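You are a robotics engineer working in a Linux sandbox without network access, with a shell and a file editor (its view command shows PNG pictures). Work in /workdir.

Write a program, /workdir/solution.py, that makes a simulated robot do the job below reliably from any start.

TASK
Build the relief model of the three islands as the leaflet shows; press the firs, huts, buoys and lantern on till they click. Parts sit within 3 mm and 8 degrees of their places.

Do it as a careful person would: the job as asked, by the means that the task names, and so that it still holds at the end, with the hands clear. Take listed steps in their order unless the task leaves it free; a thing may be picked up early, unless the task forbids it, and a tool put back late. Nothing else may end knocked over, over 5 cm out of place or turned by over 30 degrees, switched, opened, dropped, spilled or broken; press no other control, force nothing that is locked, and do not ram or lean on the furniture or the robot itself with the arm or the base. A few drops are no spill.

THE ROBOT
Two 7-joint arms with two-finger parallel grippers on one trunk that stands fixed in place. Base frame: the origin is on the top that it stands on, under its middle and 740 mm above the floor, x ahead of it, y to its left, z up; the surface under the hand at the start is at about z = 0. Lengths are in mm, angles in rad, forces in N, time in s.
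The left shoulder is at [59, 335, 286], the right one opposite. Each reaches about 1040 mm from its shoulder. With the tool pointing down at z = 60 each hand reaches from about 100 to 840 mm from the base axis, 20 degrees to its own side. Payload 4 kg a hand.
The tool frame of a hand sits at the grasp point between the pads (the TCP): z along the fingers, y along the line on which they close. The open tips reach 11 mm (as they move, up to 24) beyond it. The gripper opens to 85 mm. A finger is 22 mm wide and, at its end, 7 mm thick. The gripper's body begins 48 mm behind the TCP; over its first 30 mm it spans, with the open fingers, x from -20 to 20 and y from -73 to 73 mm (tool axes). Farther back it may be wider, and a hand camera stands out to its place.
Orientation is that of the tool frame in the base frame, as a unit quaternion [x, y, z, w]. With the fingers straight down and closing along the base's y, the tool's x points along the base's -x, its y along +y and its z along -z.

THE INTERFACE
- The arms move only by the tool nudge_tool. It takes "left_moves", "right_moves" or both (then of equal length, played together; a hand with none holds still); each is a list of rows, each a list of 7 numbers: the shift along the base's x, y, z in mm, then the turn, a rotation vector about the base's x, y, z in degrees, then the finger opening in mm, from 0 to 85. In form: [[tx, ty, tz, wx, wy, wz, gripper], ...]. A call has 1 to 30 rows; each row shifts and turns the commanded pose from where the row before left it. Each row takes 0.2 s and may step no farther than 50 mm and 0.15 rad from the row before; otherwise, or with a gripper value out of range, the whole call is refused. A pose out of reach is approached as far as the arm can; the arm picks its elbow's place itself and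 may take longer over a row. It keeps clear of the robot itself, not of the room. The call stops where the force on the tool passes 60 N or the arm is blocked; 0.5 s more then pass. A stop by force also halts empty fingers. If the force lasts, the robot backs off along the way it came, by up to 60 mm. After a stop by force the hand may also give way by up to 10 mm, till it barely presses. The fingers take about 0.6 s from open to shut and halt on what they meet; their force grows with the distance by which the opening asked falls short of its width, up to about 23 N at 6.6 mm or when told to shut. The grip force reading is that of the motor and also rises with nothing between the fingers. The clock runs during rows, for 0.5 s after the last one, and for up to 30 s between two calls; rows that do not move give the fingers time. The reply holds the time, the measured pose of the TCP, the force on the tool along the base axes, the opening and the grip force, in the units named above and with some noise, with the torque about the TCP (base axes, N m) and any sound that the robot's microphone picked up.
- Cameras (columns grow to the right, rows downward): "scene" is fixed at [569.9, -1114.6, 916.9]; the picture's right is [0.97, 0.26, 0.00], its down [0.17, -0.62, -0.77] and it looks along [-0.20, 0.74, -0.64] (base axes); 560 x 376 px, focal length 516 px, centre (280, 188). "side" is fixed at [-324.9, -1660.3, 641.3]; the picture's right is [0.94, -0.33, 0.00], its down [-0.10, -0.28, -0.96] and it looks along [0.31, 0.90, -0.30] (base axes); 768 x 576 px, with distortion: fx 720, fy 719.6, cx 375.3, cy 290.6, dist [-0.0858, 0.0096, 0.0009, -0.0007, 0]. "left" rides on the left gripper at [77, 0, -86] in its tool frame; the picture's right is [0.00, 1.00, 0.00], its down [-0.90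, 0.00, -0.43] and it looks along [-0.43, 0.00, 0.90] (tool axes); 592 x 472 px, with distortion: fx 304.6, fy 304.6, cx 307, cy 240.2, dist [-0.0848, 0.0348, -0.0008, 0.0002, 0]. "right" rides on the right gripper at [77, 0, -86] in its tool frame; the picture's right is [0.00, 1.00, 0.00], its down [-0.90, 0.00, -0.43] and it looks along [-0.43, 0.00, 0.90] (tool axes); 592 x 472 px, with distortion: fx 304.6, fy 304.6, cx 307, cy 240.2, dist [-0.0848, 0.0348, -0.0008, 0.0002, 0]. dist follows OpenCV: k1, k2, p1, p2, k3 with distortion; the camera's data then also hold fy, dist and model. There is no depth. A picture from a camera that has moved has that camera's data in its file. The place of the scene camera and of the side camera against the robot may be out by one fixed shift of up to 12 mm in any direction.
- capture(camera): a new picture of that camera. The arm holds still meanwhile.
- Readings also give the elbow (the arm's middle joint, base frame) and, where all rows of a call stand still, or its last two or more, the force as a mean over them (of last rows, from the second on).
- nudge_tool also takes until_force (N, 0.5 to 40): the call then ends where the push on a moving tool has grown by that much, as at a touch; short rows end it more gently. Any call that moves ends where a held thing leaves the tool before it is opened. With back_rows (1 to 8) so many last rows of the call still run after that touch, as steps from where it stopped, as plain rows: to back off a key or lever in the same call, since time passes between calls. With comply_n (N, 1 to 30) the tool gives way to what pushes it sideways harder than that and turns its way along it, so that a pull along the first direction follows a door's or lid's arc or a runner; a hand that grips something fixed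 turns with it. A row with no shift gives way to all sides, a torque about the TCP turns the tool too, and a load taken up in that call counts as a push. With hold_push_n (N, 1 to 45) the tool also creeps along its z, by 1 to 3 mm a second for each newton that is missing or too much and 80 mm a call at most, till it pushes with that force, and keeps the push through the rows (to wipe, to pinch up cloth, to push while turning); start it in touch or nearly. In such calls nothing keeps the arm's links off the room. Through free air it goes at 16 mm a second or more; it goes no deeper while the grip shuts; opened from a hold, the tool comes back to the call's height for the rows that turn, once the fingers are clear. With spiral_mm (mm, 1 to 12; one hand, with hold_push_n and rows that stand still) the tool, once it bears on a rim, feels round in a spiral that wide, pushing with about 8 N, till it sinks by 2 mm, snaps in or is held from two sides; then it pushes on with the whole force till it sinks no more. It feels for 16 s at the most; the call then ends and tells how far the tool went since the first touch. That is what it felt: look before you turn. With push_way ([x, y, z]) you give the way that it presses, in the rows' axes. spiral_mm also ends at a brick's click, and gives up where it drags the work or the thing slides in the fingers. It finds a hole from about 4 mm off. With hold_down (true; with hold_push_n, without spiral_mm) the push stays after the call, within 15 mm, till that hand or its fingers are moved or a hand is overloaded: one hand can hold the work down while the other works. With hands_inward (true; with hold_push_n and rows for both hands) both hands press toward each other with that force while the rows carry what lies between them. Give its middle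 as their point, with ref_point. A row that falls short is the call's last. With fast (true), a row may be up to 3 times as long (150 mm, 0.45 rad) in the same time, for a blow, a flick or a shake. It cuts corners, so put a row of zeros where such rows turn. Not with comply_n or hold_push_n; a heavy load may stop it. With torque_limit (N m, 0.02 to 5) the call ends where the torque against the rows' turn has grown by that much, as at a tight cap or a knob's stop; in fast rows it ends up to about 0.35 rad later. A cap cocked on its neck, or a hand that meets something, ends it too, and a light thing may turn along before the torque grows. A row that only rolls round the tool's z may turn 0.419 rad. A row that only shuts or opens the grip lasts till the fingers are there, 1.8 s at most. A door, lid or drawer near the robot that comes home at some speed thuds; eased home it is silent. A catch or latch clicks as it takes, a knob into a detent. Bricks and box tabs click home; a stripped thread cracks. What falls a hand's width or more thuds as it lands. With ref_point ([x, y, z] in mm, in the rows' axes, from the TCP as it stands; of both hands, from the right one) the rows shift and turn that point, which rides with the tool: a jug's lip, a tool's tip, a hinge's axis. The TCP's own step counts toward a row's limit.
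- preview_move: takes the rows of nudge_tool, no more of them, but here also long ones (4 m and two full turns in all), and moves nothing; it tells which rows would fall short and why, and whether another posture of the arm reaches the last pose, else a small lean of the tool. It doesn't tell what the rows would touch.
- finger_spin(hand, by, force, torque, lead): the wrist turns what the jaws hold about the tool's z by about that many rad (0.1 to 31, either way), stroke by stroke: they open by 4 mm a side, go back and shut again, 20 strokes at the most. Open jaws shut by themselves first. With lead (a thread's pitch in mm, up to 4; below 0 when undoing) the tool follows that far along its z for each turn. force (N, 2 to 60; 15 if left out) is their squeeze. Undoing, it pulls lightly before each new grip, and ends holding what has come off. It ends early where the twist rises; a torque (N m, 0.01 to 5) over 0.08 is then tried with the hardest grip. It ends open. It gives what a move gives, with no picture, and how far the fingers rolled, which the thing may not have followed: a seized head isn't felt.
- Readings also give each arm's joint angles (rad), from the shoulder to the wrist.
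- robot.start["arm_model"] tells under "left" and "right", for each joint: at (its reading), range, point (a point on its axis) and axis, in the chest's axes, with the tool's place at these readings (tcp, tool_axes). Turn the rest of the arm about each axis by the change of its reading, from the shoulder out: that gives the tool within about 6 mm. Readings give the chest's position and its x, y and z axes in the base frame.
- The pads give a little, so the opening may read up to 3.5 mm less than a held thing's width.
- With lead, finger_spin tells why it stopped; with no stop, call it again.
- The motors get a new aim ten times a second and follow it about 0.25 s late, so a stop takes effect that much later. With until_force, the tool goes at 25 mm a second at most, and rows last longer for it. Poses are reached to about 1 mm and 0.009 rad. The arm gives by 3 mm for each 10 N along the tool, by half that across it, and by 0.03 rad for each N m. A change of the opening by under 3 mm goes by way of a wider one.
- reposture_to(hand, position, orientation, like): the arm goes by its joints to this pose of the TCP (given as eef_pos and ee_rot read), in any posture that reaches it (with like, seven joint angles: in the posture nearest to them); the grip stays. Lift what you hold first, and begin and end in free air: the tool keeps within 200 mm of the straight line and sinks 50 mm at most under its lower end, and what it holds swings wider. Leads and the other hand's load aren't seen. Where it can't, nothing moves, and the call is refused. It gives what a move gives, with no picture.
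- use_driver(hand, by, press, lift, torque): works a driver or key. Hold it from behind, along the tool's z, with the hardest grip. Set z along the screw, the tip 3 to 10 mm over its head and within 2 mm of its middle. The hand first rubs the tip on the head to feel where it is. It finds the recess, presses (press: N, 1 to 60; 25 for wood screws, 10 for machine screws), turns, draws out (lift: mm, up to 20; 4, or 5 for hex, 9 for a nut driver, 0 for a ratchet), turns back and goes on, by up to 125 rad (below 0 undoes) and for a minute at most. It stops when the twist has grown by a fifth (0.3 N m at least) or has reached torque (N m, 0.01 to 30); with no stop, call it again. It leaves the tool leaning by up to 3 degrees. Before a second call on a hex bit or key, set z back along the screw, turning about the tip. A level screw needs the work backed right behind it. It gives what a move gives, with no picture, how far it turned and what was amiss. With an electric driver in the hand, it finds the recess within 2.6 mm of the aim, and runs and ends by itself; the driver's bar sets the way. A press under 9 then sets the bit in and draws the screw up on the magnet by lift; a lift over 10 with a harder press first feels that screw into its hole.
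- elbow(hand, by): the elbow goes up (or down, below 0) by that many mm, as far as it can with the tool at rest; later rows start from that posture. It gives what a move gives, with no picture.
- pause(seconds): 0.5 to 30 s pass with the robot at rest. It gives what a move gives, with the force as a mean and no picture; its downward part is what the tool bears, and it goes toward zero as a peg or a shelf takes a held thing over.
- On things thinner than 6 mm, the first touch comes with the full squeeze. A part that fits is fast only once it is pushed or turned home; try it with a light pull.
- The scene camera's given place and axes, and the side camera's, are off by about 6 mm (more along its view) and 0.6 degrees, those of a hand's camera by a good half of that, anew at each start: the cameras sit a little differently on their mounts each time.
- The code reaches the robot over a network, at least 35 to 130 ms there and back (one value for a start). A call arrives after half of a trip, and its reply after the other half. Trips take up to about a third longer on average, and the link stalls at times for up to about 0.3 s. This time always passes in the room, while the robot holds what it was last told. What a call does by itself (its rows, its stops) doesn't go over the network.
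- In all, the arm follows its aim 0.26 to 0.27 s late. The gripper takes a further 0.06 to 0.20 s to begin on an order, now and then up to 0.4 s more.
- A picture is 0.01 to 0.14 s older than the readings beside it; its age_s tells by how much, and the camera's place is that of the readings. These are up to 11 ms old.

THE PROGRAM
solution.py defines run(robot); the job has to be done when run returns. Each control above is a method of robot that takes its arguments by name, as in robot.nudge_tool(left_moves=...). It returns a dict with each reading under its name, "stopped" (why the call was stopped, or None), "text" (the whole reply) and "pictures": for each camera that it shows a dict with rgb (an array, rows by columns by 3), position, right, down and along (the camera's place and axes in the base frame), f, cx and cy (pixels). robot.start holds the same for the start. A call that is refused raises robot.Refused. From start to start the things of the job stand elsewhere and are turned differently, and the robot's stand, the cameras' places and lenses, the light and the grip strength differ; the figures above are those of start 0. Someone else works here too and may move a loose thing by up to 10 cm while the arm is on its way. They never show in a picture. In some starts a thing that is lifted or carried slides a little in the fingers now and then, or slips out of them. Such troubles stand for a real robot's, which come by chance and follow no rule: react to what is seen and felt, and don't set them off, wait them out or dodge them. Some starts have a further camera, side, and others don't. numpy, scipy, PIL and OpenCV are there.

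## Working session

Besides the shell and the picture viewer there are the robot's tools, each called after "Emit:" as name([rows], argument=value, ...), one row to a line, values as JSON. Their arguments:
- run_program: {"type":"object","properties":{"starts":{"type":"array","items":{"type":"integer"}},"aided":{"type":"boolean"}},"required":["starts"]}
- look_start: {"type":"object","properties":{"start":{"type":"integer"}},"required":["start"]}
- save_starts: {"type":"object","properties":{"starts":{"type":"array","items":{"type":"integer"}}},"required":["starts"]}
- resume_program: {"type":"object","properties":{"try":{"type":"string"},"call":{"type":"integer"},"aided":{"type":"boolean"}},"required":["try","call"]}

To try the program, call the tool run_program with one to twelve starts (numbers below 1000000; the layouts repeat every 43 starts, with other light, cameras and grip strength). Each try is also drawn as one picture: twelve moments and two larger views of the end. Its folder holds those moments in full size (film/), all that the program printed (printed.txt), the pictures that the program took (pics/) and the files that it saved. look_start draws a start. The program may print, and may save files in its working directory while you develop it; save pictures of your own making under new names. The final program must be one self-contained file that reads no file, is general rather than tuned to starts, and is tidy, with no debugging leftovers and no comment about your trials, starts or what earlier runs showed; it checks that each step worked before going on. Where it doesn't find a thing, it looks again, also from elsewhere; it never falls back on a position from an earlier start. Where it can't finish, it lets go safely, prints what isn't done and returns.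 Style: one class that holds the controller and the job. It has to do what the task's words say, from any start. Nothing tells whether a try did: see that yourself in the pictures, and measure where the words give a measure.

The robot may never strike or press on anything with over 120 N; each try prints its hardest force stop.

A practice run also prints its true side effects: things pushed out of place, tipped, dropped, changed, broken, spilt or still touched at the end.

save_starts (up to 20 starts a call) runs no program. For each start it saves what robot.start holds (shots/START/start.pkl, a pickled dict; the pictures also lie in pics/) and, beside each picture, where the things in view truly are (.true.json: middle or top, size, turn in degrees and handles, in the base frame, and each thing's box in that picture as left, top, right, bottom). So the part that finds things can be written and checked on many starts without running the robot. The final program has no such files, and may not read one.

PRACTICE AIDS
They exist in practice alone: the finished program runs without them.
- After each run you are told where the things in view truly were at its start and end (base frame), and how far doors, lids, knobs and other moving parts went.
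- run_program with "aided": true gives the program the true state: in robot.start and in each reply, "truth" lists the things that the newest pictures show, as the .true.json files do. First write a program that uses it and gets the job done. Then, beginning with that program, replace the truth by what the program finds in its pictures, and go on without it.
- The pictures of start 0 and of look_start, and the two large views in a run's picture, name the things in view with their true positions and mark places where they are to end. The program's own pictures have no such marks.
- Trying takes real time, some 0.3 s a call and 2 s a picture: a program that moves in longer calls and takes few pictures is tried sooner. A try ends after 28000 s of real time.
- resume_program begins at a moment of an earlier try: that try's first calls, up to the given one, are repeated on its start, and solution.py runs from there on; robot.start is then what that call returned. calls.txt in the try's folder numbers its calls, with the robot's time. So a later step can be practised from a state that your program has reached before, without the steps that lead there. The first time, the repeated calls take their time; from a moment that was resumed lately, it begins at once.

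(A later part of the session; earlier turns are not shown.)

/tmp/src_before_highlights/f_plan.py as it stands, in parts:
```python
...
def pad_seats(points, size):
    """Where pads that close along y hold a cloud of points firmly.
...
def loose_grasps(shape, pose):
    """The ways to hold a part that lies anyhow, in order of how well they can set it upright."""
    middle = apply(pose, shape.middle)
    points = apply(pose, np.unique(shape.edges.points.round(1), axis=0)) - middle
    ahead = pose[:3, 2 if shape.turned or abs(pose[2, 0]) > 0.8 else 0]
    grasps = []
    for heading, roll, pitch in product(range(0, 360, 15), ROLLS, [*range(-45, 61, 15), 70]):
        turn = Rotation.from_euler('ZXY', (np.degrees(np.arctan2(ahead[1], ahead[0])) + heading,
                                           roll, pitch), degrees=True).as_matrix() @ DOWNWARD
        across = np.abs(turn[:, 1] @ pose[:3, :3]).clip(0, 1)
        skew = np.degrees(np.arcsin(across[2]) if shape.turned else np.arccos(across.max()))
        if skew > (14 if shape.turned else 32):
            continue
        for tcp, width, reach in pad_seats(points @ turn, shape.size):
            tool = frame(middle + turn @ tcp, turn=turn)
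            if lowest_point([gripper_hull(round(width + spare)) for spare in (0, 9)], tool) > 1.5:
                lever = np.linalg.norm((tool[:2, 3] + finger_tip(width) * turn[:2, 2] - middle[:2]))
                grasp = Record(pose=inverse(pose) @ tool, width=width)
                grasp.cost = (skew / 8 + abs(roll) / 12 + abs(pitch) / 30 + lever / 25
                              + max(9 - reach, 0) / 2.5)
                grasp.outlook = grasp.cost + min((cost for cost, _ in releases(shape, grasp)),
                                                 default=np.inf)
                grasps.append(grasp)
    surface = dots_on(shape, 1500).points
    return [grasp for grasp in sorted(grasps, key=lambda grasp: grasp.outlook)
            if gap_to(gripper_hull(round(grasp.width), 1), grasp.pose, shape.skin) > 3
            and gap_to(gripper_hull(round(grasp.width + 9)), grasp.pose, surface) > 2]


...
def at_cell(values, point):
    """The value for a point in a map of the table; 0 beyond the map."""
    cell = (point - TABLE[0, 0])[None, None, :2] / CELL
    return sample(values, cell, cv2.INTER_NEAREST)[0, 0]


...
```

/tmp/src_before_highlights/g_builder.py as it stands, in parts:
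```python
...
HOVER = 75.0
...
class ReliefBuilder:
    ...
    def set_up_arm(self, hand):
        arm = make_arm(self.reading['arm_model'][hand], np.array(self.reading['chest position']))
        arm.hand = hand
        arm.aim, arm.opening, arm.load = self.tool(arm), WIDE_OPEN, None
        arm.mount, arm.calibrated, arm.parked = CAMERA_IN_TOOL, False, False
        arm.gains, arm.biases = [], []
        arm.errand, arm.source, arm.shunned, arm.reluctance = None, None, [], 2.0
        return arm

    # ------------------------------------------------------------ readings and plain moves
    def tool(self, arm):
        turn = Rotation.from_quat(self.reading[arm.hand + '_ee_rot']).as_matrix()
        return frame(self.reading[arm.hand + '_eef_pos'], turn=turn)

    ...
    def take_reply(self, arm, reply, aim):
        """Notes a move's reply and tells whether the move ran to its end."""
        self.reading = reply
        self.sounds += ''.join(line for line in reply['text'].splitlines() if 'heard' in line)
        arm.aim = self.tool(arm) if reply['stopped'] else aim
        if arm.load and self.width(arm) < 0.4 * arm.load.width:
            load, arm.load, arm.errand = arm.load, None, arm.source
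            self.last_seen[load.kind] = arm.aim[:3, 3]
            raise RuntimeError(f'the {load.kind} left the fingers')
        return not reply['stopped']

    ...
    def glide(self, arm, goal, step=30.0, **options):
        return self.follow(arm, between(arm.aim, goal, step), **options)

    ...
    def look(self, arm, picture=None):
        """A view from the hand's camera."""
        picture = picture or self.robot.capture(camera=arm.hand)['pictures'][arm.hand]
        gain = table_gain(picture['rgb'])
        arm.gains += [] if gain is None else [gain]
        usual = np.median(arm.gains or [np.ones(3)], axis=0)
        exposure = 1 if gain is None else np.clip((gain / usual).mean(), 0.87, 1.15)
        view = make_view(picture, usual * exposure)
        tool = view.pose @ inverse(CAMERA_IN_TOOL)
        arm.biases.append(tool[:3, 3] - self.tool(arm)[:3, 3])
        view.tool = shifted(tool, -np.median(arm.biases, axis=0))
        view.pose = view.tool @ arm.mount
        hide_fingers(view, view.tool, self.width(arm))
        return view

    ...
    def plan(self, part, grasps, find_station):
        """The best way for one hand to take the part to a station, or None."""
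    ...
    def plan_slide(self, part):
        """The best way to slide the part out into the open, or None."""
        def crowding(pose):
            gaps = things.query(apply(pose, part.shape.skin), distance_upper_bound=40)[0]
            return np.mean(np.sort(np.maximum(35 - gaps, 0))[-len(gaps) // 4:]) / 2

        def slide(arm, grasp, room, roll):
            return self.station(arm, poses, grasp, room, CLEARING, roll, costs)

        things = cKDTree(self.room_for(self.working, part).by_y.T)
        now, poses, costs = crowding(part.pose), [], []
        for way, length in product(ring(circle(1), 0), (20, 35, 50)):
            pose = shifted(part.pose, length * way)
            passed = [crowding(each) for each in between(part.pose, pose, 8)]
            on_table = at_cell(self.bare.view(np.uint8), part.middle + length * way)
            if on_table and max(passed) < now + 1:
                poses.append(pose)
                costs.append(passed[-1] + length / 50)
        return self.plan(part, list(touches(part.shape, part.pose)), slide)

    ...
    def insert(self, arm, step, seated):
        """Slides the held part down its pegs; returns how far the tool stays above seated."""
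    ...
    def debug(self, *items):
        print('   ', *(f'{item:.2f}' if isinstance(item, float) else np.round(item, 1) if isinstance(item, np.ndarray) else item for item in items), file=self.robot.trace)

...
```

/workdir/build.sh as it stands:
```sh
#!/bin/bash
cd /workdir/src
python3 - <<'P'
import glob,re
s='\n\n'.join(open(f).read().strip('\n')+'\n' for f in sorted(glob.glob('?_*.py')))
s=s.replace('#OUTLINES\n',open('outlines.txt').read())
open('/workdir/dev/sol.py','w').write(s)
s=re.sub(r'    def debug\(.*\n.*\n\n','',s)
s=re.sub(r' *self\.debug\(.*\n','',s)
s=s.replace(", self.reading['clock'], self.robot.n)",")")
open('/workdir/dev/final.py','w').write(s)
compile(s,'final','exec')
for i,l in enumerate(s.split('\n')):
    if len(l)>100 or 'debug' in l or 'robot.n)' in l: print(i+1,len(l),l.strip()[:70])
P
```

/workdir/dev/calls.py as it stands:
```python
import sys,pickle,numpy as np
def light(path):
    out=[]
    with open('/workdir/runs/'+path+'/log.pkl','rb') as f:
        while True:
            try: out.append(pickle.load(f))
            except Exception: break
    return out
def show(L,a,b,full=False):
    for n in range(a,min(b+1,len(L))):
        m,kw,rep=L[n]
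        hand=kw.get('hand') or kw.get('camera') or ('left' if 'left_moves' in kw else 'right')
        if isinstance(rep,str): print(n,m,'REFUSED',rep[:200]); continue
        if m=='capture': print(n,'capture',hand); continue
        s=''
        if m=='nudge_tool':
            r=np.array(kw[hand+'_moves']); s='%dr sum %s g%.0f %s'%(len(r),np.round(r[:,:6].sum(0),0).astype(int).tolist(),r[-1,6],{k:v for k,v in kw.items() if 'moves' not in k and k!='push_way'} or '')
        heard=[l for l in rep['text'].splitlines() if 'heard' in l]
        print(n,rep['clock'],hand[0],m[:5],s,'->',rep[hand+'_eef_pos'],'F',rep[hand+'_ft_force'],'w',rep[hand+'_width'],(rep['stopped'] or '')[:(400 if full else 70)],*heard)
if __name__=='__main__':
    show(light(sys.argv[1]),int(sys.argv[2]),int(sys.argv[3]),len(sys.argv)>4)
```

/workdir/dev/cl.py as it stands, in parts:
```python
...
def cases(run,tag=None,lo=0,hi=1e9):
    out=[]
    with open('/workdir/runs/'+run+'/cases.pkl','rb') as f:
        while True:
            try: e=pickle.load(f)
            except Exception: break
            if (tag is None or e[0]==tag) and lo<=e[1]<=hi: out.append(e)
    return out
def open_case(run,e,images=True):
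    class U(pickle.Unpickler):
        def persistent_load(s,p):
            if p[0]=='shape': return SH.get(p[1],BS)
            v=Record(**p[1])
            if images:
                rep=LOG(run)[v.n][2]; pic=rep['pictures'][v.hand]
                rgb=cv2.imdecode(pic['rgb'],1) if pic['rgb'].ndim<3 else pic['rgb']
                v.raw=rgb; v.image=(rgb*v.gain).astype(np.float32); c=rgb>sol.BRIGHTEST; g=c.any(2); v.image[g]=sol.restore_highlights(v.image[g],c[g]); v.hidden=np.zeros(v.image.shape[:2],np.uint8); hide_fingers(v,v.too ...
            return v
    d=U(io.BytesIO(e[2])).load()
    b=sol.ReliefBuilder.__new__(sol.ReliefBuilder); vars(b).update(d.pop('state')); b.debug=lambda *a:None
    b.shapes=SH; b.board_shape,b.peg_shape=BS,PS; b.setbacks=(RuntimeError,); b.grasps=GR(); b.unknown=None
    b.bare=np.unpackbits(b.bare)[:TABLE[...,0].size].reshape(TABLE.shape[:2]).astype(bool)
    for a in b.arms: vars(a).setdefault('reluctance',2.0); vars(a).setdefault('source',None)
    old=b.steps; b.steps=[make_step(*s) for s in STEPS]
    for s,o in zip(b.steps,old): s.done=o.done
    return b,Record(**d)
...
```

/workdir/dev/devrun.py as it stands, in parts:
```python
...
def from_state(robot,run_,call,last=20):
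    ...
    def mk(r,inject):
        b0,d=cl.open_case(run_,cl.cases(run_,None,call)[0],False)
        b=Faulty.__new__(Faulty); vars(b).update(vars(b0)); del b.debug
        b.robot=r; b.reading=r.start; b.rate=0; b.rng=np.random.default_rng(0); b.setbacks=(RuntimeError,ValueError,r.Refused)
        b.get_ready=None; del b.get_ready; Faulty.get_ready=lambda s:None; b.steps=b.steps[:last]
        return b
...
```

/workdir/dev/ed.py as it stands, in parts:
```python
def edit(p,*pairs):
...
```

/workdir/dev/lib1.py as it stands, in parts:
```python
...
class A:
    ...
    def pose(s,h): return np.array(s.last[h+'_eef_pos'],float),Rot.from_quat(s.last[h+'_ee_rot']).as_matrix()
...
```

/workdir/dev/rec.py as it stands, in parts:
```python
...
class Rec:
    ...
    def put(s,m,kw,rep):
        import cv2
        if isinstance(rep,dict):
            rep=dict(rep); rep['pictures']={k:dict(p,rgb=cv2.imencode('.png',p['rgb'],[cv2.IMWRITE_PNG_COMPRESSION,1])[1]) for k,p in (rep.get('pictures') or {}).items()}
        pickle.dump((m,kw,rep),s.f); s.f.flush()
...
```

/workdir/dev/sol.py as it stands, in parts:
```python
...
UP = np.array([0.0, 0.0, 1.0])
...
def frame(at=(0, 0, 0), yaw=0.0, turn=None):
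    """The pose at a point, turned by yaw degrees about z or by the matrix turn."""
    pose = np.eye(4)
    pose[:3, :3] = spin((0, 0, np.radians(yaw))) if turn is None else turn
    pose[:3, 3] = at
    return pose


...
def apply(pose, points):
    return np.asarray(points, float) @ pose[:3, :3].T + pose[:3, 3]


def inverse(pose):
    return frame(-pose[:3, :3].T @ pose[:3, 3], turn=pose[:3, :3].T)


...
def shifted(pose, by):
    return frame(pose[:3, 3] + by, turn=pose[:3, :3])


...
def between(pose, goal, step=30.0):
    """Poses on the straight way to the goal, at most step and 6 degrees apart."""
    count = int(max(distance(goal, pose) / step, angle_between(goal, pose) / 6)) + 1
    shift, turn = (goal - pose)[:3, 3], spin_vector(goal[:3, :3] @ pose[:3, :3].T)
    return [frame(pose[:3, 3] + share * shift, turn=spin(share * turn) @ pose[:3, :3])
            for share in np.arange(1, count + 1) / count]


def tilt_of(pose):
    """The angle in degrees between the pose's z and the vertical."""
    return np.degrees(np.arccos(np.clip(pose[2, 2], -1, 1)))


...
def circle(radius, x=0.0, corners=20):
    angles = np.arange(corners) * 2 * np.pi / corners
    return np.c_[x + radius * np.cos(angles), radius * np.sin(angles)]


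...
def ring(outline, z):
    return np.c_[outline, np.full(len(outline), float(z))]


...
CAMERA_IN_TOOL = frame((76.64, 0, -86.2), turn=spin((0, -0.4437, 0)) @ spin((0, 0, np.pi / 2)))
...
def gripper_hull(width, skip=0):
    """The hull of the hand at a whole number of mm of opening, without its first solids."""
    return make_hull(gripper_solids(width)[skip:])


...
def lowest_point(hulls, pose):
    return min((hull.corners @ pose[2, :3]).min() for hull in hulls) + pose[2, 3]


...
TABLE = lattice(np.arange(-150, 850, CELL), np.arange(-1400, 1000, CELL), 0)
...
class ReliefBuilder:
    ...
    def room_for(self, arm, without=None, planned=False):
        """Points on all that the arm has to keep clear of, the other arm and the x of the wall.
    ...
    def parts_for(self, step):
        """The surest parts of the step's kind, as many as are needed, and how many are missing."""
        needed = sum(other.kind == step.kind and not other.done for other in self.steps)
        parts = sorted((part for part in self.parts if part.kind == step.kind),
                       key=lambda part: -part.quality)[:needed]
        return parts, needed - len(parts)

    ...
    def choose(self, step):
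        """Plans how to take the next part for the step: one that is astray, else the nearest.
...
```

```bash
cd /workdir/dev; cat t7.py; python3 - <<'E'
from ed import edit
edit('g_builder.py',
("""        arm.gains, arm.biases = [], []
        arm.errand, arm.source, arm.shunned, arm.reluctance = None, None, [], 2.0
""","""        arm.errand, arm.source, arm.shunned, arm.reluctance = None, None, [], 2.0
        arm.gains = []
"""),
("""        tool = view.pose @ inverse(CAMERA_IN_TOOL)
        arm.biases.append(tool[:3, 3] - self.tool(arm)[:3, 3])
        view.tool = shifted(tool, -np.median(arm.biases, axis=0))
""","""        view.tool = frame(self.tool(arm)[:3, 3], turn=(view.pose @ inverse(CAMERA_IN_TOOL))[:3, :3])
"""))
E
cd ..; ./build.sh; grep -n "def settle" -A25 src/c_vision.py; nproc
```

```text
from t6 import *
def groups(run):
    b,a,S=gather(run); G=[(b.board,S)]; cur=None
    for e in cases(run):
        if e[0] not in('seen','grip'): continue
        bb,d=open_case(run,e); v=d.views[0]
        if v.hand!=a.hand: cur=None; continue
        if e[0]=='seen':
            st=bb.steps[d.step]; v=covered(v,[(SH[st.kind],bb.board@st.seat)])
        else:
            if cur is None: continue
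            aa=[x for x in bb.arms if x.hand==a.hand][0]; v=covered(v,[(aa.load.shape,v.tool@aa.load.pose)])
        m=bb.match_board(v,bb.board,(5,5,4,.6,.6,2),(10,6,4,2.5,2))
        if m.score<.6: cur=None; continue
        if e[0]=='seen': cur=m.edges
        else: G.append((bb.board,[cur,m.edges])); cur=None
    return b,a,G
def solve2(a,G,free):
    v0=G[0][1][0].view; f0,c0,l0=v0.focal.copy(),v0.centre.copy(),v0.lens.copy()
    idx=list(range(6))+free; n=len(idx)
    def errs(x,gs=None):
        p=np.zeros(12); p[idx]=x[:n]; m=a.mount@twist(p[:6]); out=[]
        for k,(bd,S) in enumerate(G):
            q=x[n+3*k:n+3*k+3]; board=frame(bd[:3,3])@twist((q[0],q[1],0,p[10],p[11],q[2]))@frame(yaw=heading_of(bd))
            for e in S:
                e.view.focal=f0*(1+p[6]/100); e.view.centre=c0+p[7:9]; e.view.lens=l0+(p[9]/100,0,0,0,0)
                out.append((edge_errors(e,board,e.view.tool@m)*np.sqrt(e.weights)))
                e.view.focal,e.view.centre,e.view.lens=f0,c0,l0
        return out
    r=least_squares(lambda x:np.r_[np.concatenate(errs(x)),x*.01],np.zeros(n+3*len(G)),loss='cauchy',f_scale=.5,max_nfev=12)
    p=np.zeros(12); p[idx]=r.x[:n]
    return a.mount@twist(p[:6]),p,r.cost
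if __name__=='__main__':
  import re
  for run in sys.argv[1:]:
    b,a,G=groups(run); print(run,len(G),show(a.mount))
    t=open('../runs/'+run+'/trace.txt').read()
    g=np.array([[float(x) for x in m.split()] for m in re.findall(r'plan '+a.hand+r' seat.*\n.*pick.*\n +grip \S+ \[(.*?)\]',t)]); print('   grip offs',np.median(g,0))
    for nm,free in (('none',[]),('tilt',[10,11]),('intr',[6,7,8,9])):
        m,p,c=solve2(a,G,free)
        print('  ',nm.ljust(7),show(m),p[free],'cost',round(c),'pads',apply(m@inverse(a.mount),(0,0,18))-(0,0,18), 'at70',apply(m@inverse(a.mount),(0,0,70))-(0,0,70))
189:def settle(errors, weights, start, spread, scale):
190-    """One robust Gauss-Newton step on errors(x) in pixels, with x expected within spread of 0."""
191-    base = errors(start)
192-    slope = np.array([errors(start + 0.01 * axis) - base for axis in np.eye(len(start))]).T / 0.01
193-    step = np.zeros(len(start))
194-    for width in (3 * scale, 2 * scale, scale, scale):
195-        trust = weights / (1 + ((base + slope @ step) / width) ** 2) ** 2 / max(scale, 0.7) ** 2
196-        step = -np.linalg.solve(slope.T * trust @ slope + np.diag(1 / spread ** 2),
197-                                slope.T * trust @ base + start / spread ** 2)
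198-    return start + step
199-
200-
201-def fill_of(edges):
202-    """How well the picture has the colours that the shape should show between its edges."""
203-    drawn, view = edges.drawn, edges.view
204-    core = (cv2.erode(drawn, None) == cv2.dilate(drawn, None)) & (drawn > 1) & (view.hidden == 0)
205-    every = 1 + core.sum() // 3000
206-    return likeness(view.image[core][::every], drawn[core][::every] - 1).mean() if core.any() else 0
207-
208-
209-def fit(views, shape, pose, spread, reaches=(6, 4, 2.5, 2), axes=np.eye(3)):
210-    """Moves the shape from the pose onto its edges in the views and rates the match.
211-
212-    spread gives the expected errors of the pose along and about the axes, in mm and degrees.
213-    """
214-    def posed(x):
2
```

```bash
cd /workdir; ls runs/031_start5011; cat runs/031_start5011/printed.txt; sed -n 195,275p runs/031_start5011/calls.txt | cut -c1-200
```

```text
calls.txt
film
film.png
pics
printed.txt
solution.py
Setback: the long meadow left the fingers.
Setback: the fingers did not close on the oval meadow.
Setback: the fingers did not close on the oval meadow.
Setback: the fingers did not close on the oval meadow.
Setback: the fingers did not close on the oval meadow.
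Setback: no hand can take the oval meadow.
Setback: no hand can take the oval meadow.
Setback: no hand can take the oval meadow.
Setback: the fir sits badly in the fingers.
Setback: the fir is not where it was seen.
Not done: oval meadow, hut, hut.
195 444.7 s reposture_to
196 447.1 s nudge_tool
197 448.7 s nudge_tool
198 450.9 s nudge_tool
199 451.9 s nudge_tool
200 456.5 s nudge_tool
201 457.8 s nudge_tool
202 460.1 s reposture_to
203 460.1 s capture
204 464.7 s nudge_tool
205 468.5 s reposture_to
206 468.5 s capture
207 469.9 s nudge_tool
208 470.9 s reposture_to
209 473.1 s nudge_tool
210 475.1 s nudge_tool
211 476.9 s nudge_tool
212 478.4 s nudge_tool
213 478.5 s capture
214 481.0 s nudge_tool
215 485.5 s reposture_to
216 489.8 s reposture_to
217 489.9 s capture
218 494.1 s nudge_tool
219 499.7 s reposture_to
220 503.2 s reposture_to
221 503.2 s capture
222 504.6 s reposture_to
223 507.7 s nudge_tool
224 509.4 s nudge_tool
225 511.8 s nudge_tool
226 512.8 s nudge_tool
227 517.4 s nudge_tool
228 518.7 s nudge_tool
229 521.0 s reposture_to
230 521.0 s capture
231 526.0 s reposture_to
232 526.0 s capture
233 531.0 s reposture_to
234 531.1 s capture
235 536.6 s nudge_tool
236 540.4 s reposture_to
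237 540.5 s capture
238 542.0 s reposture_to
239 544.3 s nudge_tool
240 546.0 s nudge_tool
241 548.4 s nudge_tool
242 555.0 s nudge_tool
243 555.0 s capture
244 556.1 s reposture_to
245 558.5 s nudge_tool
246 559.9 s nudge_tool
247 560.8 s nudge_tool
248 566.0 s nudge_tool
249 567.4 s nudge_tool
250 573.1 s nudge_tool
251 573.2 s capture
252 574.6 s nudge_tool
253 577.5 s reposture_to
254 577.6 s capture
255 579.3 s reposture_to
256 581.7 s nudge_tool
257 583.0 s nudge_tool
258 585.4 s nudge_tool
259 591.1 s nudge_tool
260 591.1 s capture
261 592.1 s reposture_to
262 594.5 s nudge_tool
263 595.9 s nudge_tool
264 596.8 s nudge_tool
265 601.6 s nudge_tool
266 602.8 s nudge_tool
267 607.9 s nudge_tool
268 608.0 s capture
269 609.9 s nudge_tool
270 612.3 s reposture_to
271 614.6 s reposture_to
272 614.6 s capture
273 616.2 s reposture_to
274 618.6 s nudge_tool
275 620.0 s nudge_tool
```

```bash
cd /workdir; ls runs/031_start5011/pics | sed -n 1,200p | tr '\n' ' '; sed -n 180,200p runs/031_start5011/calls.txt; grep -n "STEP\|plan" runs/032_start5011/trace.txt | head -40; cat dev/t2.py; cat src/b_kit.py | sed -n 1,110p
```

```text
000_left.json 000_left.png 000_right.json 000_right.png 000_scene.json 000_scene.png 000_side.json 000_side.png 008_right.json 008_right.png 011_right.json 011_right.png 014_right.json 014_right.png 017_right.json 017_right.png 020_right.json 020_right.png 022_right.json 022_right.png 025_right.json 025_right.png 027_right.json 027_right.png 030_right.json 030_right.png 034_right.json 034_right.png 037_right.json 037_right.png 046_right.json 046_right.png 060_right.json 060_right.png 069_left.json 069_left.png 072_left.json 072_left.png 075_left.json 075_left.png 077_left.json 077_left.png 081_left.json 081_left.png 088_left.json 088_left.png 101_left.json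 101_left.png 114_right.json 114_right.png 128_right.json 128_right.png 136_right.json 136_right.png 145_right.json 145_right.png 148_right.json 148_right.png 161_right.json 161_right.png 164_right.json 164_right.png 172_right.json 172_right.png 176_right.json 176_right.png 182_right.json 182_right.png 191_right.json 191_right.png 196_right.json 196_right.png 206_right.json 206_right.png 214_right.json 214_right.png 228_right.json 228_right.png 233_right.json 233_right.png 242_right.json 242_right.png 246_right.json 246_right.png 253_right.json 253_right.png 257_right.json 257_right.png 262_right.json 262_right.png 272_right.json 272_right.png 274_right.json 274_right.png 276_right.json 276_right.png 279_right.json 279_right.png 286_right.json 286_right.png 294_right.json 294_right.png 298_right.json 298_right.png 304_right.json 304_right.png 313_right.json 313_right.png 317_right.json 317_right.png 323_right.json 323_right.png 332_right.json 332_right.png 335_right.json 335_right.png 342_right.json 342_right.png 350_right.json 350_right.png 355_right.json 355_right.png 361_right.json 361_right.png 369_right.json 369_right.png 373_right.json 373_right.png 379_right.json 379_right.png 387_right.json 387_right.png 389_right.json 389_right.png 396_right.json 396_right.png 404_right.json 404_right.png 408_right.json 408_right.png 415_right.json 415_right.png 423_right.json 423_right.png 427_right.json 427_right.png 437_right.json 437_right.png 446_right.json 446_right.png 449_right.json 449_right.png 451_right.json 451_right.png 454_right.json 454_right.png 456_right.json 456_right.png 459_right.json 459_right.png 475_right.json 475_right.png 481_right.json 481_right.png 489_right.json 489_right.png 494_right.json 494_right.png 501_right.json 501_right.png 509_right.json 509_right.png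 513_right.json 513_right.png 520_right.json 520_right.png 528_right.json 528_right.png 534_right.json 534_right.png 541_right.json 541_right.png 556_right.json 556_right.png 560_right.json 560_right.png 567_right.json 567_right.png 578_right.json 578_right.png 180 406.6 s nudge_tool
181 408.6 s nudge_tool
182 409.6 s nudge_tool
183 414.1 s nudge_tool
184 415.4 s nudge_tool
185 416.7 s reposture_to
186 420.3 s reposture_to
187 421.7 s reposture_to
188 424.4 s reposture_to
189 425.6 s reposture_to
190 425.7 s capture
191 429.7 s nudge_tool
192 433.6 s reposture_to
193 443.3 s reposture_to
194 443.3 s capture
195 444.7 s reposture_to
196 447.1 s nudge_tool
197 448.7 s nudge_tool
198 450.9 s nudge_tool
199 451.9 s nudge_tool
200 456.5 s nudge_tool
1:    STEP long sand 59.70 25
3:    plan right seat 1.41 [17.   1.4 22.3] 0.00 0.00 [ 135.4 -675.9    5.5] 0.95
14:    STEP oval sand 98.90 45
16:    plan left seat 4.12 [-2.2  0.9 24. ] 7.00 7.00 [ 483.6 -260.1    5.5] 0.95
24:    STEP round sand 167.60 74
26:    plan right relay 11.29 [-21.3   0.6  24.5] 37.00 37.00 [ 175.6 -262.6    5.5] 0.95
32:    plan right relay 14.48 [-21.3   0.6  24.5] 37.00 37.00 [ 167.8 -252.8    5.5] 1.00
37:    plan right seat 6.85 [12.4 -0.7 24.6] 37.00 37.00 [ 207.1 -158.     5.5] 0.95
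47:    STEP long meadow 315.90 133
49:    plan right seat 4.90 [17.8  1.3 23.9] 0.00 0.00 [ 488.8 -406.1    5.5] 0.95
57:    STEP oval meadow 350.70 151
59:    plan right seat 5.34 [ 7.5 -0.1 27.2] 22.00 22.00 [ 582.1 -739.8    5.5] 0.95
67:    STEP round meadow 391.20 171
69:    plan right seat 4.33 [-17.    0.5  24.9] 7.00 7.00 [ 230.4 -781.6    5.5] 0.95
79:    STEP round rock 437.00 192
81:    plan right seat 4.09 [ 8.1 -0.7 27.4] 22.00 22.00 [ 178.5 -464.3    5.5] 0.95
93:    STEP long forest 480.40 215
95:    plan right seat 0.91 [ 0.8  0.6 24.8] 0.00 0.00 [ 305.1 -192.6    5.5] 0.95
103:    STEP long hilltop 512.80 233
105:    plan right seat 2.12 [ 0.1  0.5 25.7] 0.00 0.00 [ 414.6 -148.4    5.5] 0.95
113:    STEP tower 545.40 251
115:    plan right seat 0.38 [ 0.  0. 26.] 0.00 0.00 [ 518.2 -701.6   22.2] 0.95
123:    STEP lantern 581.00 269
125:    plan right seat 1.35 [ 0.   0.  26.3] 0.00 0.00 [ 431.8 -234.4   10.5] 0.95
133:    STEP fir 611.20 286
135:    plan right seat 2.28 [ 0.   0.  26.3] 0.00 0.00 [ 326.2 -643.6   18.8] 0.95
143:    STEP fir 643.20 303
145:    plan right seat 1.77 [ 0.   0.  26.3] 0.00 0.00 [ 367.8 -643.7   18.8] 0.95
153:    STEP fir 675.90 321
155:    plan right seat 2.21 [ 0.   0.  26.3] 0.00 0.00 [158.9 -22.8  18.8] 0.95
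169:    STEP hut 739.20 345
171:    plan right seat 1.07 [-1.8  0.  27.2] 7.00 7.00 [ 155.3 -573.    13.4] 0.95
179:    STEP hut 781.90 367
181:    plan left seat 1.66 [ 0.  0. 26.] 0.00 0.00 [ 143.1 -129.9   13.4] 0.95
189:    STEP yellow buoy 823.10 388
191:    plan right seat 4.41 [ 0.   0.  26.5] 0.00 0.00 [ 272.8 -111.3   12.3] 0.95
199:    STEP red buoy 875.20 412
201:    plan right seat 2.58 [ 0.   0.  26.5] 0.00 0.00 [ 346.  -726.9   12.3] 0.95
209:    STEP purple boat 909.40 431
211:    plan right seat 5.75 [ 8.6 -0.  28.8] 22.00 22.00 [274.8 -47.8  10. ] 0.95
from cl import *
import sys,glob,sol_old,time
np.set_printoptions(precision=1,suppress=True)
runs=sorted(p.split('/')[-2] for p in glob.glob('../runs/*/cases.pkl'))[int(sys.argv[1])::2]
new=sol.loose_grasps
for run in runs:
    last=None
    for e in cases(run,'choose'):
        try: b,d=open_case(run,e,False)
        except Exception as x: continue
        step=b.steps[d.step]
        ps=[p for p in b.parts_for(step)[0] if p.astray]
        if not ps: continue
        if last is not None and np.linalg.norm(ps[0].middle-last)<4: continue
        last=ps[0].middle
        out=[]
        for f in (sol_old.loose_grasps,new):
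            b,d=open_case(run,e,False); step=b.steps[d.step]
            sol.loose_grasps=f
            try:
                p=b.choose(step)
                g=gap_to(gripper_hull(round(p.grasp.width+9)),p.grasp.pose,dots_on(p.part.shape,1500).points)
                out.append(f'{p.purpose} c{p.cost:.1f} w{p.grasp.width:.0f} gap{g:.1f}')
                if g>2: break
            except RuntimeError as x: out.append('NONE')
        print(run,e[1],step.kind,round(tilt_of(ps[0].pose)),' -> '.join(out),flush=True)

# ---------------------------------------------------------------- the kit

# Red, green and blue, in a picture that is balanced on the colour of the table.
COLOURS = {
    'any': (0, 0, 0), 'table': (200, 152, 95), 'sea': (112, 160, 170), 'shoal': (136, 175, 179),
    'surf': (175, 200, 193), 'beach': (230, 208, 165), 'rim': (25, 35, 38),
    'sand': (238, 213, 148), 'meadow': (162, 171, 66), 'forest': (80, 114, 55),
    'hilltop': (152, 103, 64), 'rock': (162, 144, 121), 'fir': (56, 82, 46), 'red': (172, 54, 36),
    'yellow': (200, 155, 40), 'white': (225, 203, 170), 'wood': (215, 165, 108),
    'thatch': (180, 128, 53), 'slate': (80, 71, 61), 'orange': (205, 116, 48),
    'purple': (118, 80, 114),
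}
INK = {name: number for number, name in enumerate(COLOURS)}
PALETTE = np.array(list(COLOURS.values()), np.float32)
WARM_SHADE = np.array([0.13, -0.03, -0.2], np.float32)

BOARD_SIZE = (280.0, 190.0)
BOARD_FEET = 2.8
BOARD_TOP = 18.0
LAYER_HEIGHT = 11.0
# Islands, buoys and boats on the board: x, y and heading of each; then x and height of its pegs.
SITES = {
    'long': ((-54.76, 44.23, 9.95), ((-18, 53), (18, 53), (64, 31))),
    'round': ((87.25, -13.29, 62.0), ((-12.5, 31), (12.5, 86))),
    'oval': ((-67.15, -50.02, -8.05), ((-20, 31), (20, 31))),
    'yellow buoy': ((117.95, -74.0, 0.0), ((0, 9),)),
    'red buoy': ((36.0, -17.9, 0.0), ((0, 9),)),
    'purple boat': ((101.03, 69.84, 172.0), ((-13, 11), (13, 11))),
    'orange boat': ((25.9, -66.21, 12.0), ((-13, 11), (13, 11))),
}
# The leaflet's order: the part, its site, its x on the site and the number of layers under it.
STEPS = (
    ('long sand', 'long', 0, 0), ('oval sand', 'oval', 0, 0), ('round sand', 'round', 0, 0),
    ('long meadow', 'long', 0, 1), ('oval meadow', 'oval', 0, 1), ('round meadow', 'round', 0, 1),
    ('round rock', 'round', 0, 2), ('long forest', 'long', 0, 2), ('long hilltop', 'long', 0, 3),
    ('tower', 'round', 12.5, 3), ('lantern', 'round', 12.5, 7),
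    ('fir', 'long', 64, 2), ('fir', 'long', 18, 4), ('fir', 'long', -18, 4),
    ('hut', 'oval', 20, 2), ('hut', 'oval', -20, 2),
    ('yellow buoy', 'yellow buoy', 0, 0), ('red buoy', 'red buoy', 0, 0),
    ('purple boat', 'purple boat', 0, 0), ('orange boat', 'orange boat', 0, 0),
)
CLICKING = ('lantern', 'fir', 'hut', 'yellow buoy', 'red buoy')
#OUTLINES
HULL = [(26.2, 0), (19.2, 4.7), (9, 8.9), (-9, 8.9), (-19.5, 7.2), (-19.5, -7.2), (-9, -8.9),
        (9, -8.9), (19.2, -4.7)]
# Turned parts: radius and height of each ring from the foot up, with the colour above that ring.
PROFILES = {
    'tower': ((13.1, 0, 'white'), (12, 11, 'red'), (11.3, 22.1, 'white'), (10.3, 33.3, 'red'),
              (9.6, 44.4, 'wood')),
    'lantern': ((9.3, 0, 'slate'), (9.3, 3.1, 'yellow'), (9.3, 13.4, 'slate'),
                (10.4, 13.4, 'slate'), (0.5, 21, 'slate')),
    'fir': ((10.5, 0, 'fir'), (10.4, 11.3, 'fir'), (8.2, 18, 'fir'), (8.6, 18, 'fir'),
            (5.2, 27, 'fir'), (5.6, 27, 'fir'), (0.4, 37.6, 'fir')),
    'hut': ((11.6, 0, 'white'), (11.6, 13.3, 'thatch'), (13.2, 13.3, 'thatch'),
            (0.5, 26.8, 'thatch')),
    'yellow buoy': ((8.1, 0, 'yellow'), (8, 12, 'yellow'), (2.75, 21, 'yellow'),
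                    (2.75, 24.6, 'yellow')),
    'red buoy': ((8.1, 0, 'red'), (8, 12, 'red'), (2.75, 21, 'red'), (2.75, 24.6, 'red')),
}


def circle(radius, x=0.0, corners=20):
    angles = np.arange(corners) * 2 * np.pi / corners
    return np.c_[x + radius * np.cos(angles), radius * np.sin(angles)]


def rectangle(length, width, x=0.0):
    return np.array([(-1, -1), (1, -1), (1, 1), (-1, 1)]) * (length / 2, width / 2) + (x, 0)


def subdivided(outline, spacing):
    """The same closed outline with no side longer than spacing."""
    outline = np.asarray(outline, float)
    return np.vstack([np.linspace(a, b, int(np.linalg.norm(b - a) // spacing) + 1, endpoint=False)
                      for a, b in zip(outline, np.roll(outline, -1, 0))])


def widened(outline, by):
    outline = np.asarray(outline, float)
    sides = unit(np.roll(outline, -1, 0) - outline)
    along = unit(sides + np.roll(sides, 1, 0))
    return outline + by * np.c_[along[:, 1], -along[:, 0]] / (along * sides).sum(1)[:, None]


def ring(outline, z):
    return np.c_[outline, np.full(len(outline), float(z))]


def loft(rings, colours, foot=None):
    """The faces, as (corners, colour, colour around), of a solid made of stacked rings."""
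    faces = [(rings[0][::-1], foot or colours[0], None), (rings[-1], colours[-1], None)]
    for low, high, colour in zip(rings, rings[1:], colours):
        faces += [(np.array([low[j - 1], low[j], high[j], high[j - 1]]), colour, None)
                  for j in range(len(low))]
    return faces


def prism(outline, low, high, side, top):
    return loft([ring(outline, low), ring(outline, high)], [side, top])


def holes(xs, radius, z, around, downward=False):
    return [(ring(circle(radius, x, 12), z)[::-1 if downward else 1], 'any', around) for x in xs]


def make_shape(pieces, spacing=3.0):
    """Turns lists of faces, later lists drawn over earlier ones, into a shape that can be matched.

    Besides the faces it holds samples of their edges, each with the faces on its two sides.
```

```bash
cd /workdir/dev; cat > u1.py <<'E'
from cl import *
import glob
ims=[]
for n in (191,196,206,214,228,233,242,246,253,257,262,272):
    im=cv2.imread(f'../runs/031_start5011/pics/{n}_right.png'); im=cv2.resize(im,None,fx=.66,fy=.66,interpolation=cv2.INTER_AREA); cv2.putText(im,str(n),(5,20),0,.7,(0,0,255),2); ims.append(im)
cv2.imwrite('../view/a.png',np.vstack([np.hstack(ims[i:i+4]) for i in (0,4,8)]))
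E
python3 u1.py
cat > u2.py <<'E'
from cl import *
import time
run='032_start5011'
e=[e for e in cases(run,'choose',150,160)][0]
for x in (640,660,675,690,705,720):
  for h in (90,60,30,0):
    b,d=open_case(run,e,False); step=b.steps[d.step]
    part=b.parts_for(step)[0][0]; sh=part.shape
    b.bare[(TABLE[...,0]<740)&(TABLE[...,0]>520)&(TABLE[...,1]<-600)&(TABLE[...,1]>-900)]=True
    part.pose=frame((x,-730,0),h)@frame(-sh.middle*(1,1,0)); part.middle=apply(part.pose,sh.middle)
    if apply(part.pose,sh.vertices)[:,0].max()>745: continue
    t=time.time()
    try:
        p=b.choose(step); g=p.grasp
        print(x,h,p.purpose,f'c{p.cost:.1f} g{g.cost:.1f} take{p.take.cost:.1f} w{g.width:.0f} tilt{180-tilt_of(p.take.tool):.0f} y',g.pose[:3,1].round(2),(p.put.tool-p.take.tool)[:2,3].round(),round(time.time()-t,1))
    except RuntimeError as z: print(x,h,z)
print(sh.low,sh.high,b.room_for(b.arms[0]).wall)
E
python3 u2.py
```

```text
640 90 relay c3.3 g0.0 take0.0 w40 tilt0 y [0.07 1.   0.  ] [-10. 650.] 1.0
640 60 seat c4.5 g2.2 take0.0 w40 tilt22 y [0.07 1.   0.  ] [-353.  385.] 0.2
640 30 seat c4.5 g2.2 take0.6 w40 tilt22 y [-0.07 -1.    0.  ] [-352.  383.] 0.2
640 0 seat c4.2 g2.2 take0.5 w40 tilt22 y [-0.07 -1.    0.  ] [-352.  380.] 0.2
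660 90 relay c3.8 g0.5 take0.0 w40 tilt0 y [0.1  0.99 0.  ] [-35. 647.] 0.9
660 60 seat c6.8 g4.6 take0.1 w39 tilt22 y [0.21 0.98 0.  ] [-389.  354.] 0.5
660 30 seat c4.5 g2.2 take0.6 w40 tilt22 y [-0.07 -1.    0.  ] [-372.  383.] 0.2
660 0 seat c4.2 g2.2 take0.5 w40 tilt22 y [-0.07 -1.    0.  ] [-372.  380.] 0.2
675 90 relay c11.1 g7.4 take0.2 w59 tilt15 y [0.87 0.5  0.  ] [-156.  677.] 4.4
675 60 seat c7.5 g5.3 take0.1 w39 tilt30 y [0.21 0.98 0.  ] [-403.  355.] 0.1
675 30 seat c4.8 g2.2 take0.2 w40 tilt22 y [0.07 1.   0.  ] [-387.  383.] 0.1
675 0 seat c5.1 g2.2 take0.3 w40 tilt22 y [0.07 1.   0.  ] [-387.  380.] 0.2
690 90 relay c11.2 g7.4 take0.2 w59 tilt15 y [0.87 0.5  0.  ] [-171.  677.] 3.8
690 60 relay c10.1 g6.3 take0.2 w53 tilt15 y [0.5  0.87 0.  ] [-108.  694.] 3.3
690 30 seat c4.8 g2.2 take0.2 w40 tilt22 y [0.07 1.   0.  ] [-402.  383.] 0.2
690 0 seat c5.1 g2.2 take0.3 w40 tilt22 y [0.07 1.   0.  ] [-402.  380.] 0.2
705 90 slide c3.1 g2.0 take0.7 w6 tilt20 y [ 1. -0.  0.] [-19.   6.] 3.7
705 60 relay c11.3 g7.4 take0.3 w59 tilt15 y [ 0.87  0.5  -0.  ] [-116.  681.] 3.0
720 90 slide c7.4 g5.0 take1.7 w6 tilt50 y [1. 0. 0.] [-28. -21.] 3.7
[-44.  -20.1   0. ] [44.1 20.3 11. ] 745.0
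```

View /workdir/view/a.png

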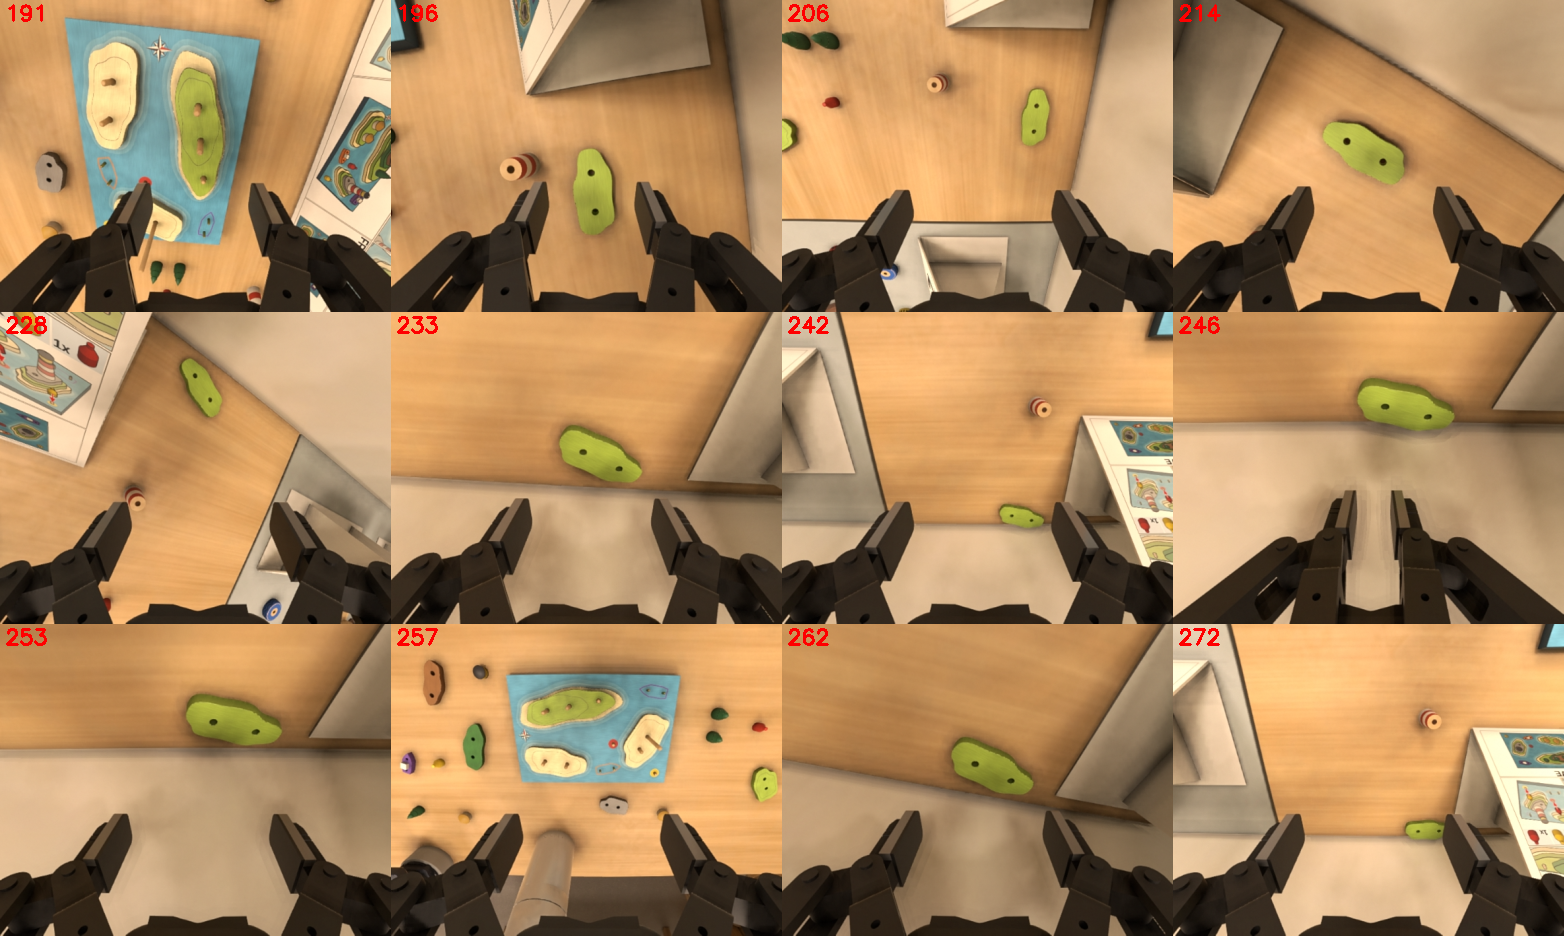

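```bash
cd /workdir/dev; python3 - <<'E'
from ed import edit
edit('f_plan.py',
("""        for tcp, width, reach in pad_seats(points @ turn, shape.size):
            tool = frame(middle + turn @ tcp, turn=turn)
            if lowest_point([gripper_hull(round(width + spare)) for spare in (0, 9)], tool) > 1.5:
""","""        lengthwise = not shape.turned and across.argmax() == 0
        least = 0.95 * (shape.high[0] - shape.low[0]) if lengthwise else 0
        for tcp, width, reach in pad_seats(points @ turn, shape.size):
            tool = frame(middle + turn @ tcp, turn=turn)
            hulls = [gripper_hull(round(width + spare)) for spare in (0, 9)]
            if width > least and lowest_point(hulls, tool) > 1.5:
"""))
edit('g_builder.py',
("""        things = cKDTree(self.room_for(self.working, part).by_y.T)
        now, poses, costs = crowding(part.pose), [], []
        for way, length in product(ring(circle(1), 0), (20, 35, 50)):
            pose = shifted(part.pose, length * way)
            passed = [crowding(each) for each in between(part.pose, pose, 8)]
            on_table = at_cell(self.bare.view(np.uint8), part.middle + length * way)
            if on_table and max(passed) < now + 1:
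                poses.append(pose)
                costs.append(passed[-1] + length / 50)
""","""        around = self.room_for(self.working, part)
        things = cKDTree(around.by_y.T)
        now, poses, costs = crowding(part.pose), [], []
        for way, length in product(ring(circle(1), 0), (20, 35, 50, 80)):
            pose, middle = shifted(part.pose, length * way), part.middle + length * way
            passed = [crowding(each) for each in between(part.pose, pose, 8)]
            if at_cell(self.bare.view(np.uint8), middle) and max(passed) < now + 1:
                poses.append(pose)
                costs.append(passed[-1] + length / 50 + max(middle[0] + 105 - around.wall, 0) / 12)
"""),
("""            arm.aim = self.tool(arm)
        self.glide(arm, shifted(arm.aim, HOVER * UP), step=15)
""","""            arm.aim = self.tool(arm)
            self.debug('slide', (arm.aim - plan.take.tool)[:3, 3], (arm.aim - plan.put.tool)[:3, 3], np.array(self.reading[arm.hand + '_ft_force']))
        self.glide(arm, shifted(arm.aim, HOVER * UP), step=15)
"""))
s=open('devrun.py').read()
s=s.replace("        b.get_ready=None;","        for a in b.arms:\n            if not a.load: a.aim=b.tool(a); a.opening=b.width(a); a.parked=False\n        b.get_ready=None;")
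open('devrun.py','w').write(s)
E
cd ..; ./build.sh; cd dev; python3 u2.py; sed -n 214,262p ../runs/031_start5011/calls.txt | tr '\n' ';'; cat > ../solution.py <<'E'
import sys; sys.path.insert(0,'/workdir/dev'); import sol,devrun
def run(robot): devrun.from_state(robot,'032_start5011',151,5)
E
```

```text
640 90 relay c3.3 g0.0 take0.0 w40 tilt0 y [0.07 1.   0.  ] [-10. 650.] 1.0
640 60 seat c4.5 g2.2 take0.0 w40 tilt22 y [0.07 1.   0.  ] [-353.  385.] 0.2
640 30 seat c4.5 g2.2 take0.6 w40 tilt22 y [-0.07 -1.    0.  ] [-352.  383.] 0.2
640 0 seat c4.2 g2.2 take0.5 w40 tilt22 y [-0.07 -1.    0.  ] [-352.  380.] 0.2
660 90 relay c3.8 g0.5 take0.0 w40 tilt0 y [0.1  0.99 0.  ] [-35. 647.] 0.9
660 60 seat c6.8 g4.6 take0.1 w39 tilt22 y [0.21 0.98 0.  ] [-389.  354.] 0.4
660 30 seat c4.5 g2.2 take0.6 w40 tilt22 y [-0.07 -1.    0.  ] [-372.  383.] 0.2
660 0 seat c4.2 g2.2 take0.5 w40 tilt22 y [-0.07 -1.    0.  ] [-372.  380.] 0.1
675 90 relay c14.6 g7.5 take3.9 w42 tilt15 y [ 0.5  -0.87  0.  ] [-20. 667.] 3.9
675 60 seat c7.5 g5.3 take0.1 w39 tilt30 y [0.21 0.98 0.  ] [-403.  355.] 0.1
675 30 seat c4.8 g2.2 take0.2 w40 tilt22 y [0.07 1.   0.  ] [-387.  383.] 0.1
675 0 seat c5.1 g2.2 take0.3 w40 tilt22 y [0.07 1.   0.  ] [-387.  380.] 0.1
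690 90 slide c3.2 g2.0 take0.2 w6 tilt20 y [0.87 0.5  0.  ] [-50.   0.] 3.6
690 60 relay c10.1 g6.3 take0.2 w53 tilt15 y [0.5  0.87 0.  ] [-108.  694.] 2.8
690 30 seat c4.8 g2.2 take0.2 w40 tilt22 y [0.07 1.   0.  ] [-402.  383.] 0.1
690 0 seat c5.1 g2.2 take0.3 w40 tilt22 y [0.07 1.   0.  ] [-402.  380.] 0.1
705 90 slide c4.3 g2.0 take0.7 w6 tilt20 y [ 1. -0.  0.] [-76.  25.] 3.5
705 60 slide c4.0 g2.0 take0.4 w6 tilt20 y [0.87 0.5  0.  ] [-76.  25.] 3.0
720 90 slide c8.6 g5.0 take1.7 w6 tilt50 y [1. 0. 0.] [-76. -25.] 3.5
[-44.  -20.1   0. ] [44.1 20.3 11. ] 745.0
214 481.0 s nudge_tool;215 485.5 s reposture_to;216 489.8 s reposture_to;217 489.9 s capture;218 494.1 s nudge_tool;219 499.7 s reposture_to;220 503.2 s reposture_to;221 503.2 s capture;222 504.6 s reposture_to;223 507.7 s nudge_tool;224 509.4 s nudge_tool;225 511.8 s nudge_tool;226 512.8 s nudge_tool;227 517.4 s nudge_tool;228 518.7 s nudge_tool;229 521.0 s reposture_to;230 521.0 s capture;231 526.0 s reposture_to;232 526.0 s capture;233 531.0 s reposture_to;234 531.1 s capture;235 536.6 s nudge_tool;236 540.4 s reposture_to;237 540.5 s capture;238 542.0 s reposture_to;239 544.3 s nudge_tool;240 546.0 s nudge_tool;241 548.4 s nudge_tool;242 555.0 s nudge_tool;243 555.0 s capture;244 556.1 s reposture_to;245 558.5 s nudge_tool;246 559.9 s nudge_tool;247 560.8 s nudge_tool;248 566.0 s nudge_tool;249 567.4 s nudge_tool;250 573.1 s nudge_tool;251 573.2 s capture;252 574.6 s nudge_tool;253 577.5 s reposture_to;254 577.6 s capture;255 579.3 s reposture_to;256 581.7 s nudge_tool;257 583.0 s nudge_tool;258 585.4 s nudge_tool;259 591.1 s nudge_tool;260 591.1 s capture;261 592.1 s reposture_to;262 594.5 s nudge_tool;
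```

```bash
cd /workdir; cat solution.py; grep -n "lengthwise" src/f_plan.py; grep -n "around.wall" src/g_builder.py; ls runs | tail -4
```

```text
import sys; sys.path.insert(0,'/workdir/dev'); import sol,devrun
def run(robot): devrun.from_state(robot,'032_start5011',151,5)
94:        lengthwise = not shape.turned and across.argmax() == 0
95:        least = 0.95 * (shape.high[0] - shape.low[0]) if lengthwise else 0
646:                costs.append(passed[-1] + length / 50 + max(middle[0] + 105 - around.wall, 0) / 12)
031_start5011
032_start5002
032_start5007
032_start5011
```

Emit:
resume_program(try="031_start5011", call=232)

```text
start 5011: the program ran to its end; ended at 587 s after 25 calls; force stops 0; side effects: none; picture: runs/033_start5011/film.png
truly, at the start (base frame, mm): blue sea board middle [332.0, -420.0, 52.0], turned -90.0 degrees; long sand layer middle [136.0, -676.0, 6.0], turned -176.0 degrees; long meadow layer middle [489.0, -407.0, 6.0], turned -90.0 degrees; long forest layer middle [305.0, -193.0, 6.0], turned -15.0 degrees; long hilltop layer middle [415.0, -149.0, 6.0], turned 159.0 degrees; round sand layer middle [176.0, -263.0, 6.0], turned -69.0 degrees; round meadow layer middle [230.0, -782.0, 6.0], turned -150.0 degrees; round rock layer middle [178.0, -465.0, 6.0], turned -105.0 degrees; oval sand layer middle [484.0, -260.0, 6.0], turned -91.0 degrees; oval meadow layer middle [582.0, -740.0, 6.0], turned 86.0 degrees; lighthouse tower middle [519.0, -702.0, 22.0], turned -111.0 degrees; orange model boat middle [546.0, -160.0, 10.0], turned 90.0 degrees; purple model boat middle [275.0, -48.0, 10.0], turned -25.0 degrees; model fir middle [368.0, -644.0, 19.0], turned 94.0 degrees; model fir middle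 [159.0, -23.0, 19.0], turned 4.0 degrees; model fir middle [326.0, -644.0, 19.0], turned 49.0 degrees
truly, at the end (base frame, mm): blue sea board middle [332.0, -420.0, 52.0], turned -90.0 degrees; long sand layer middle [379.0, -382.0, 24.0], turned -80.0 degrees; long meadow layer middle [380.0, -383.0, 35.0], turned -80.0 degrees; long forest layer middle [305.0, -193.0, 6.0], turned -15.0 degrees; long hilltop layer middle [415.0, -149.0, 6.0], turned 159.0 degrees; round sand layer middle [320.0, -508.0, 24.0], turned -28.0 degrees; round meadow layer middle [230.0, -782.0, 6.0], turned -150.0 degrees; round rock layer middle [178.0, -465.0, 6.0], turned -105.0 degrees; oval sand layer middle [282.0, -353.0, 24.0], turned -98.0 degrees; oval meadow layer middle [725.0, -679.0, 6.0], turned 91.0 degrees; lighthouse tower middle [519.0, -702.0, 22.0], turned -111.0 degrees; orange model boat middle [546.0, -160.0, 10.0], turned 90.0 degrees; purple model boat middle [275.0, -48.0, 10.0], turned -25.0 degrees; model fir middle [368.0, -644.0, 19.0], turned 94.0 degrees; model fir middle [159.0, -23.0, 19.0], turned 4.0 degrees; model fir middle [326.0, -644.0, 19.0], turned 49.0 degrees
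4 setbacks; Not done: oval meadow. real 37 cpu 17
```

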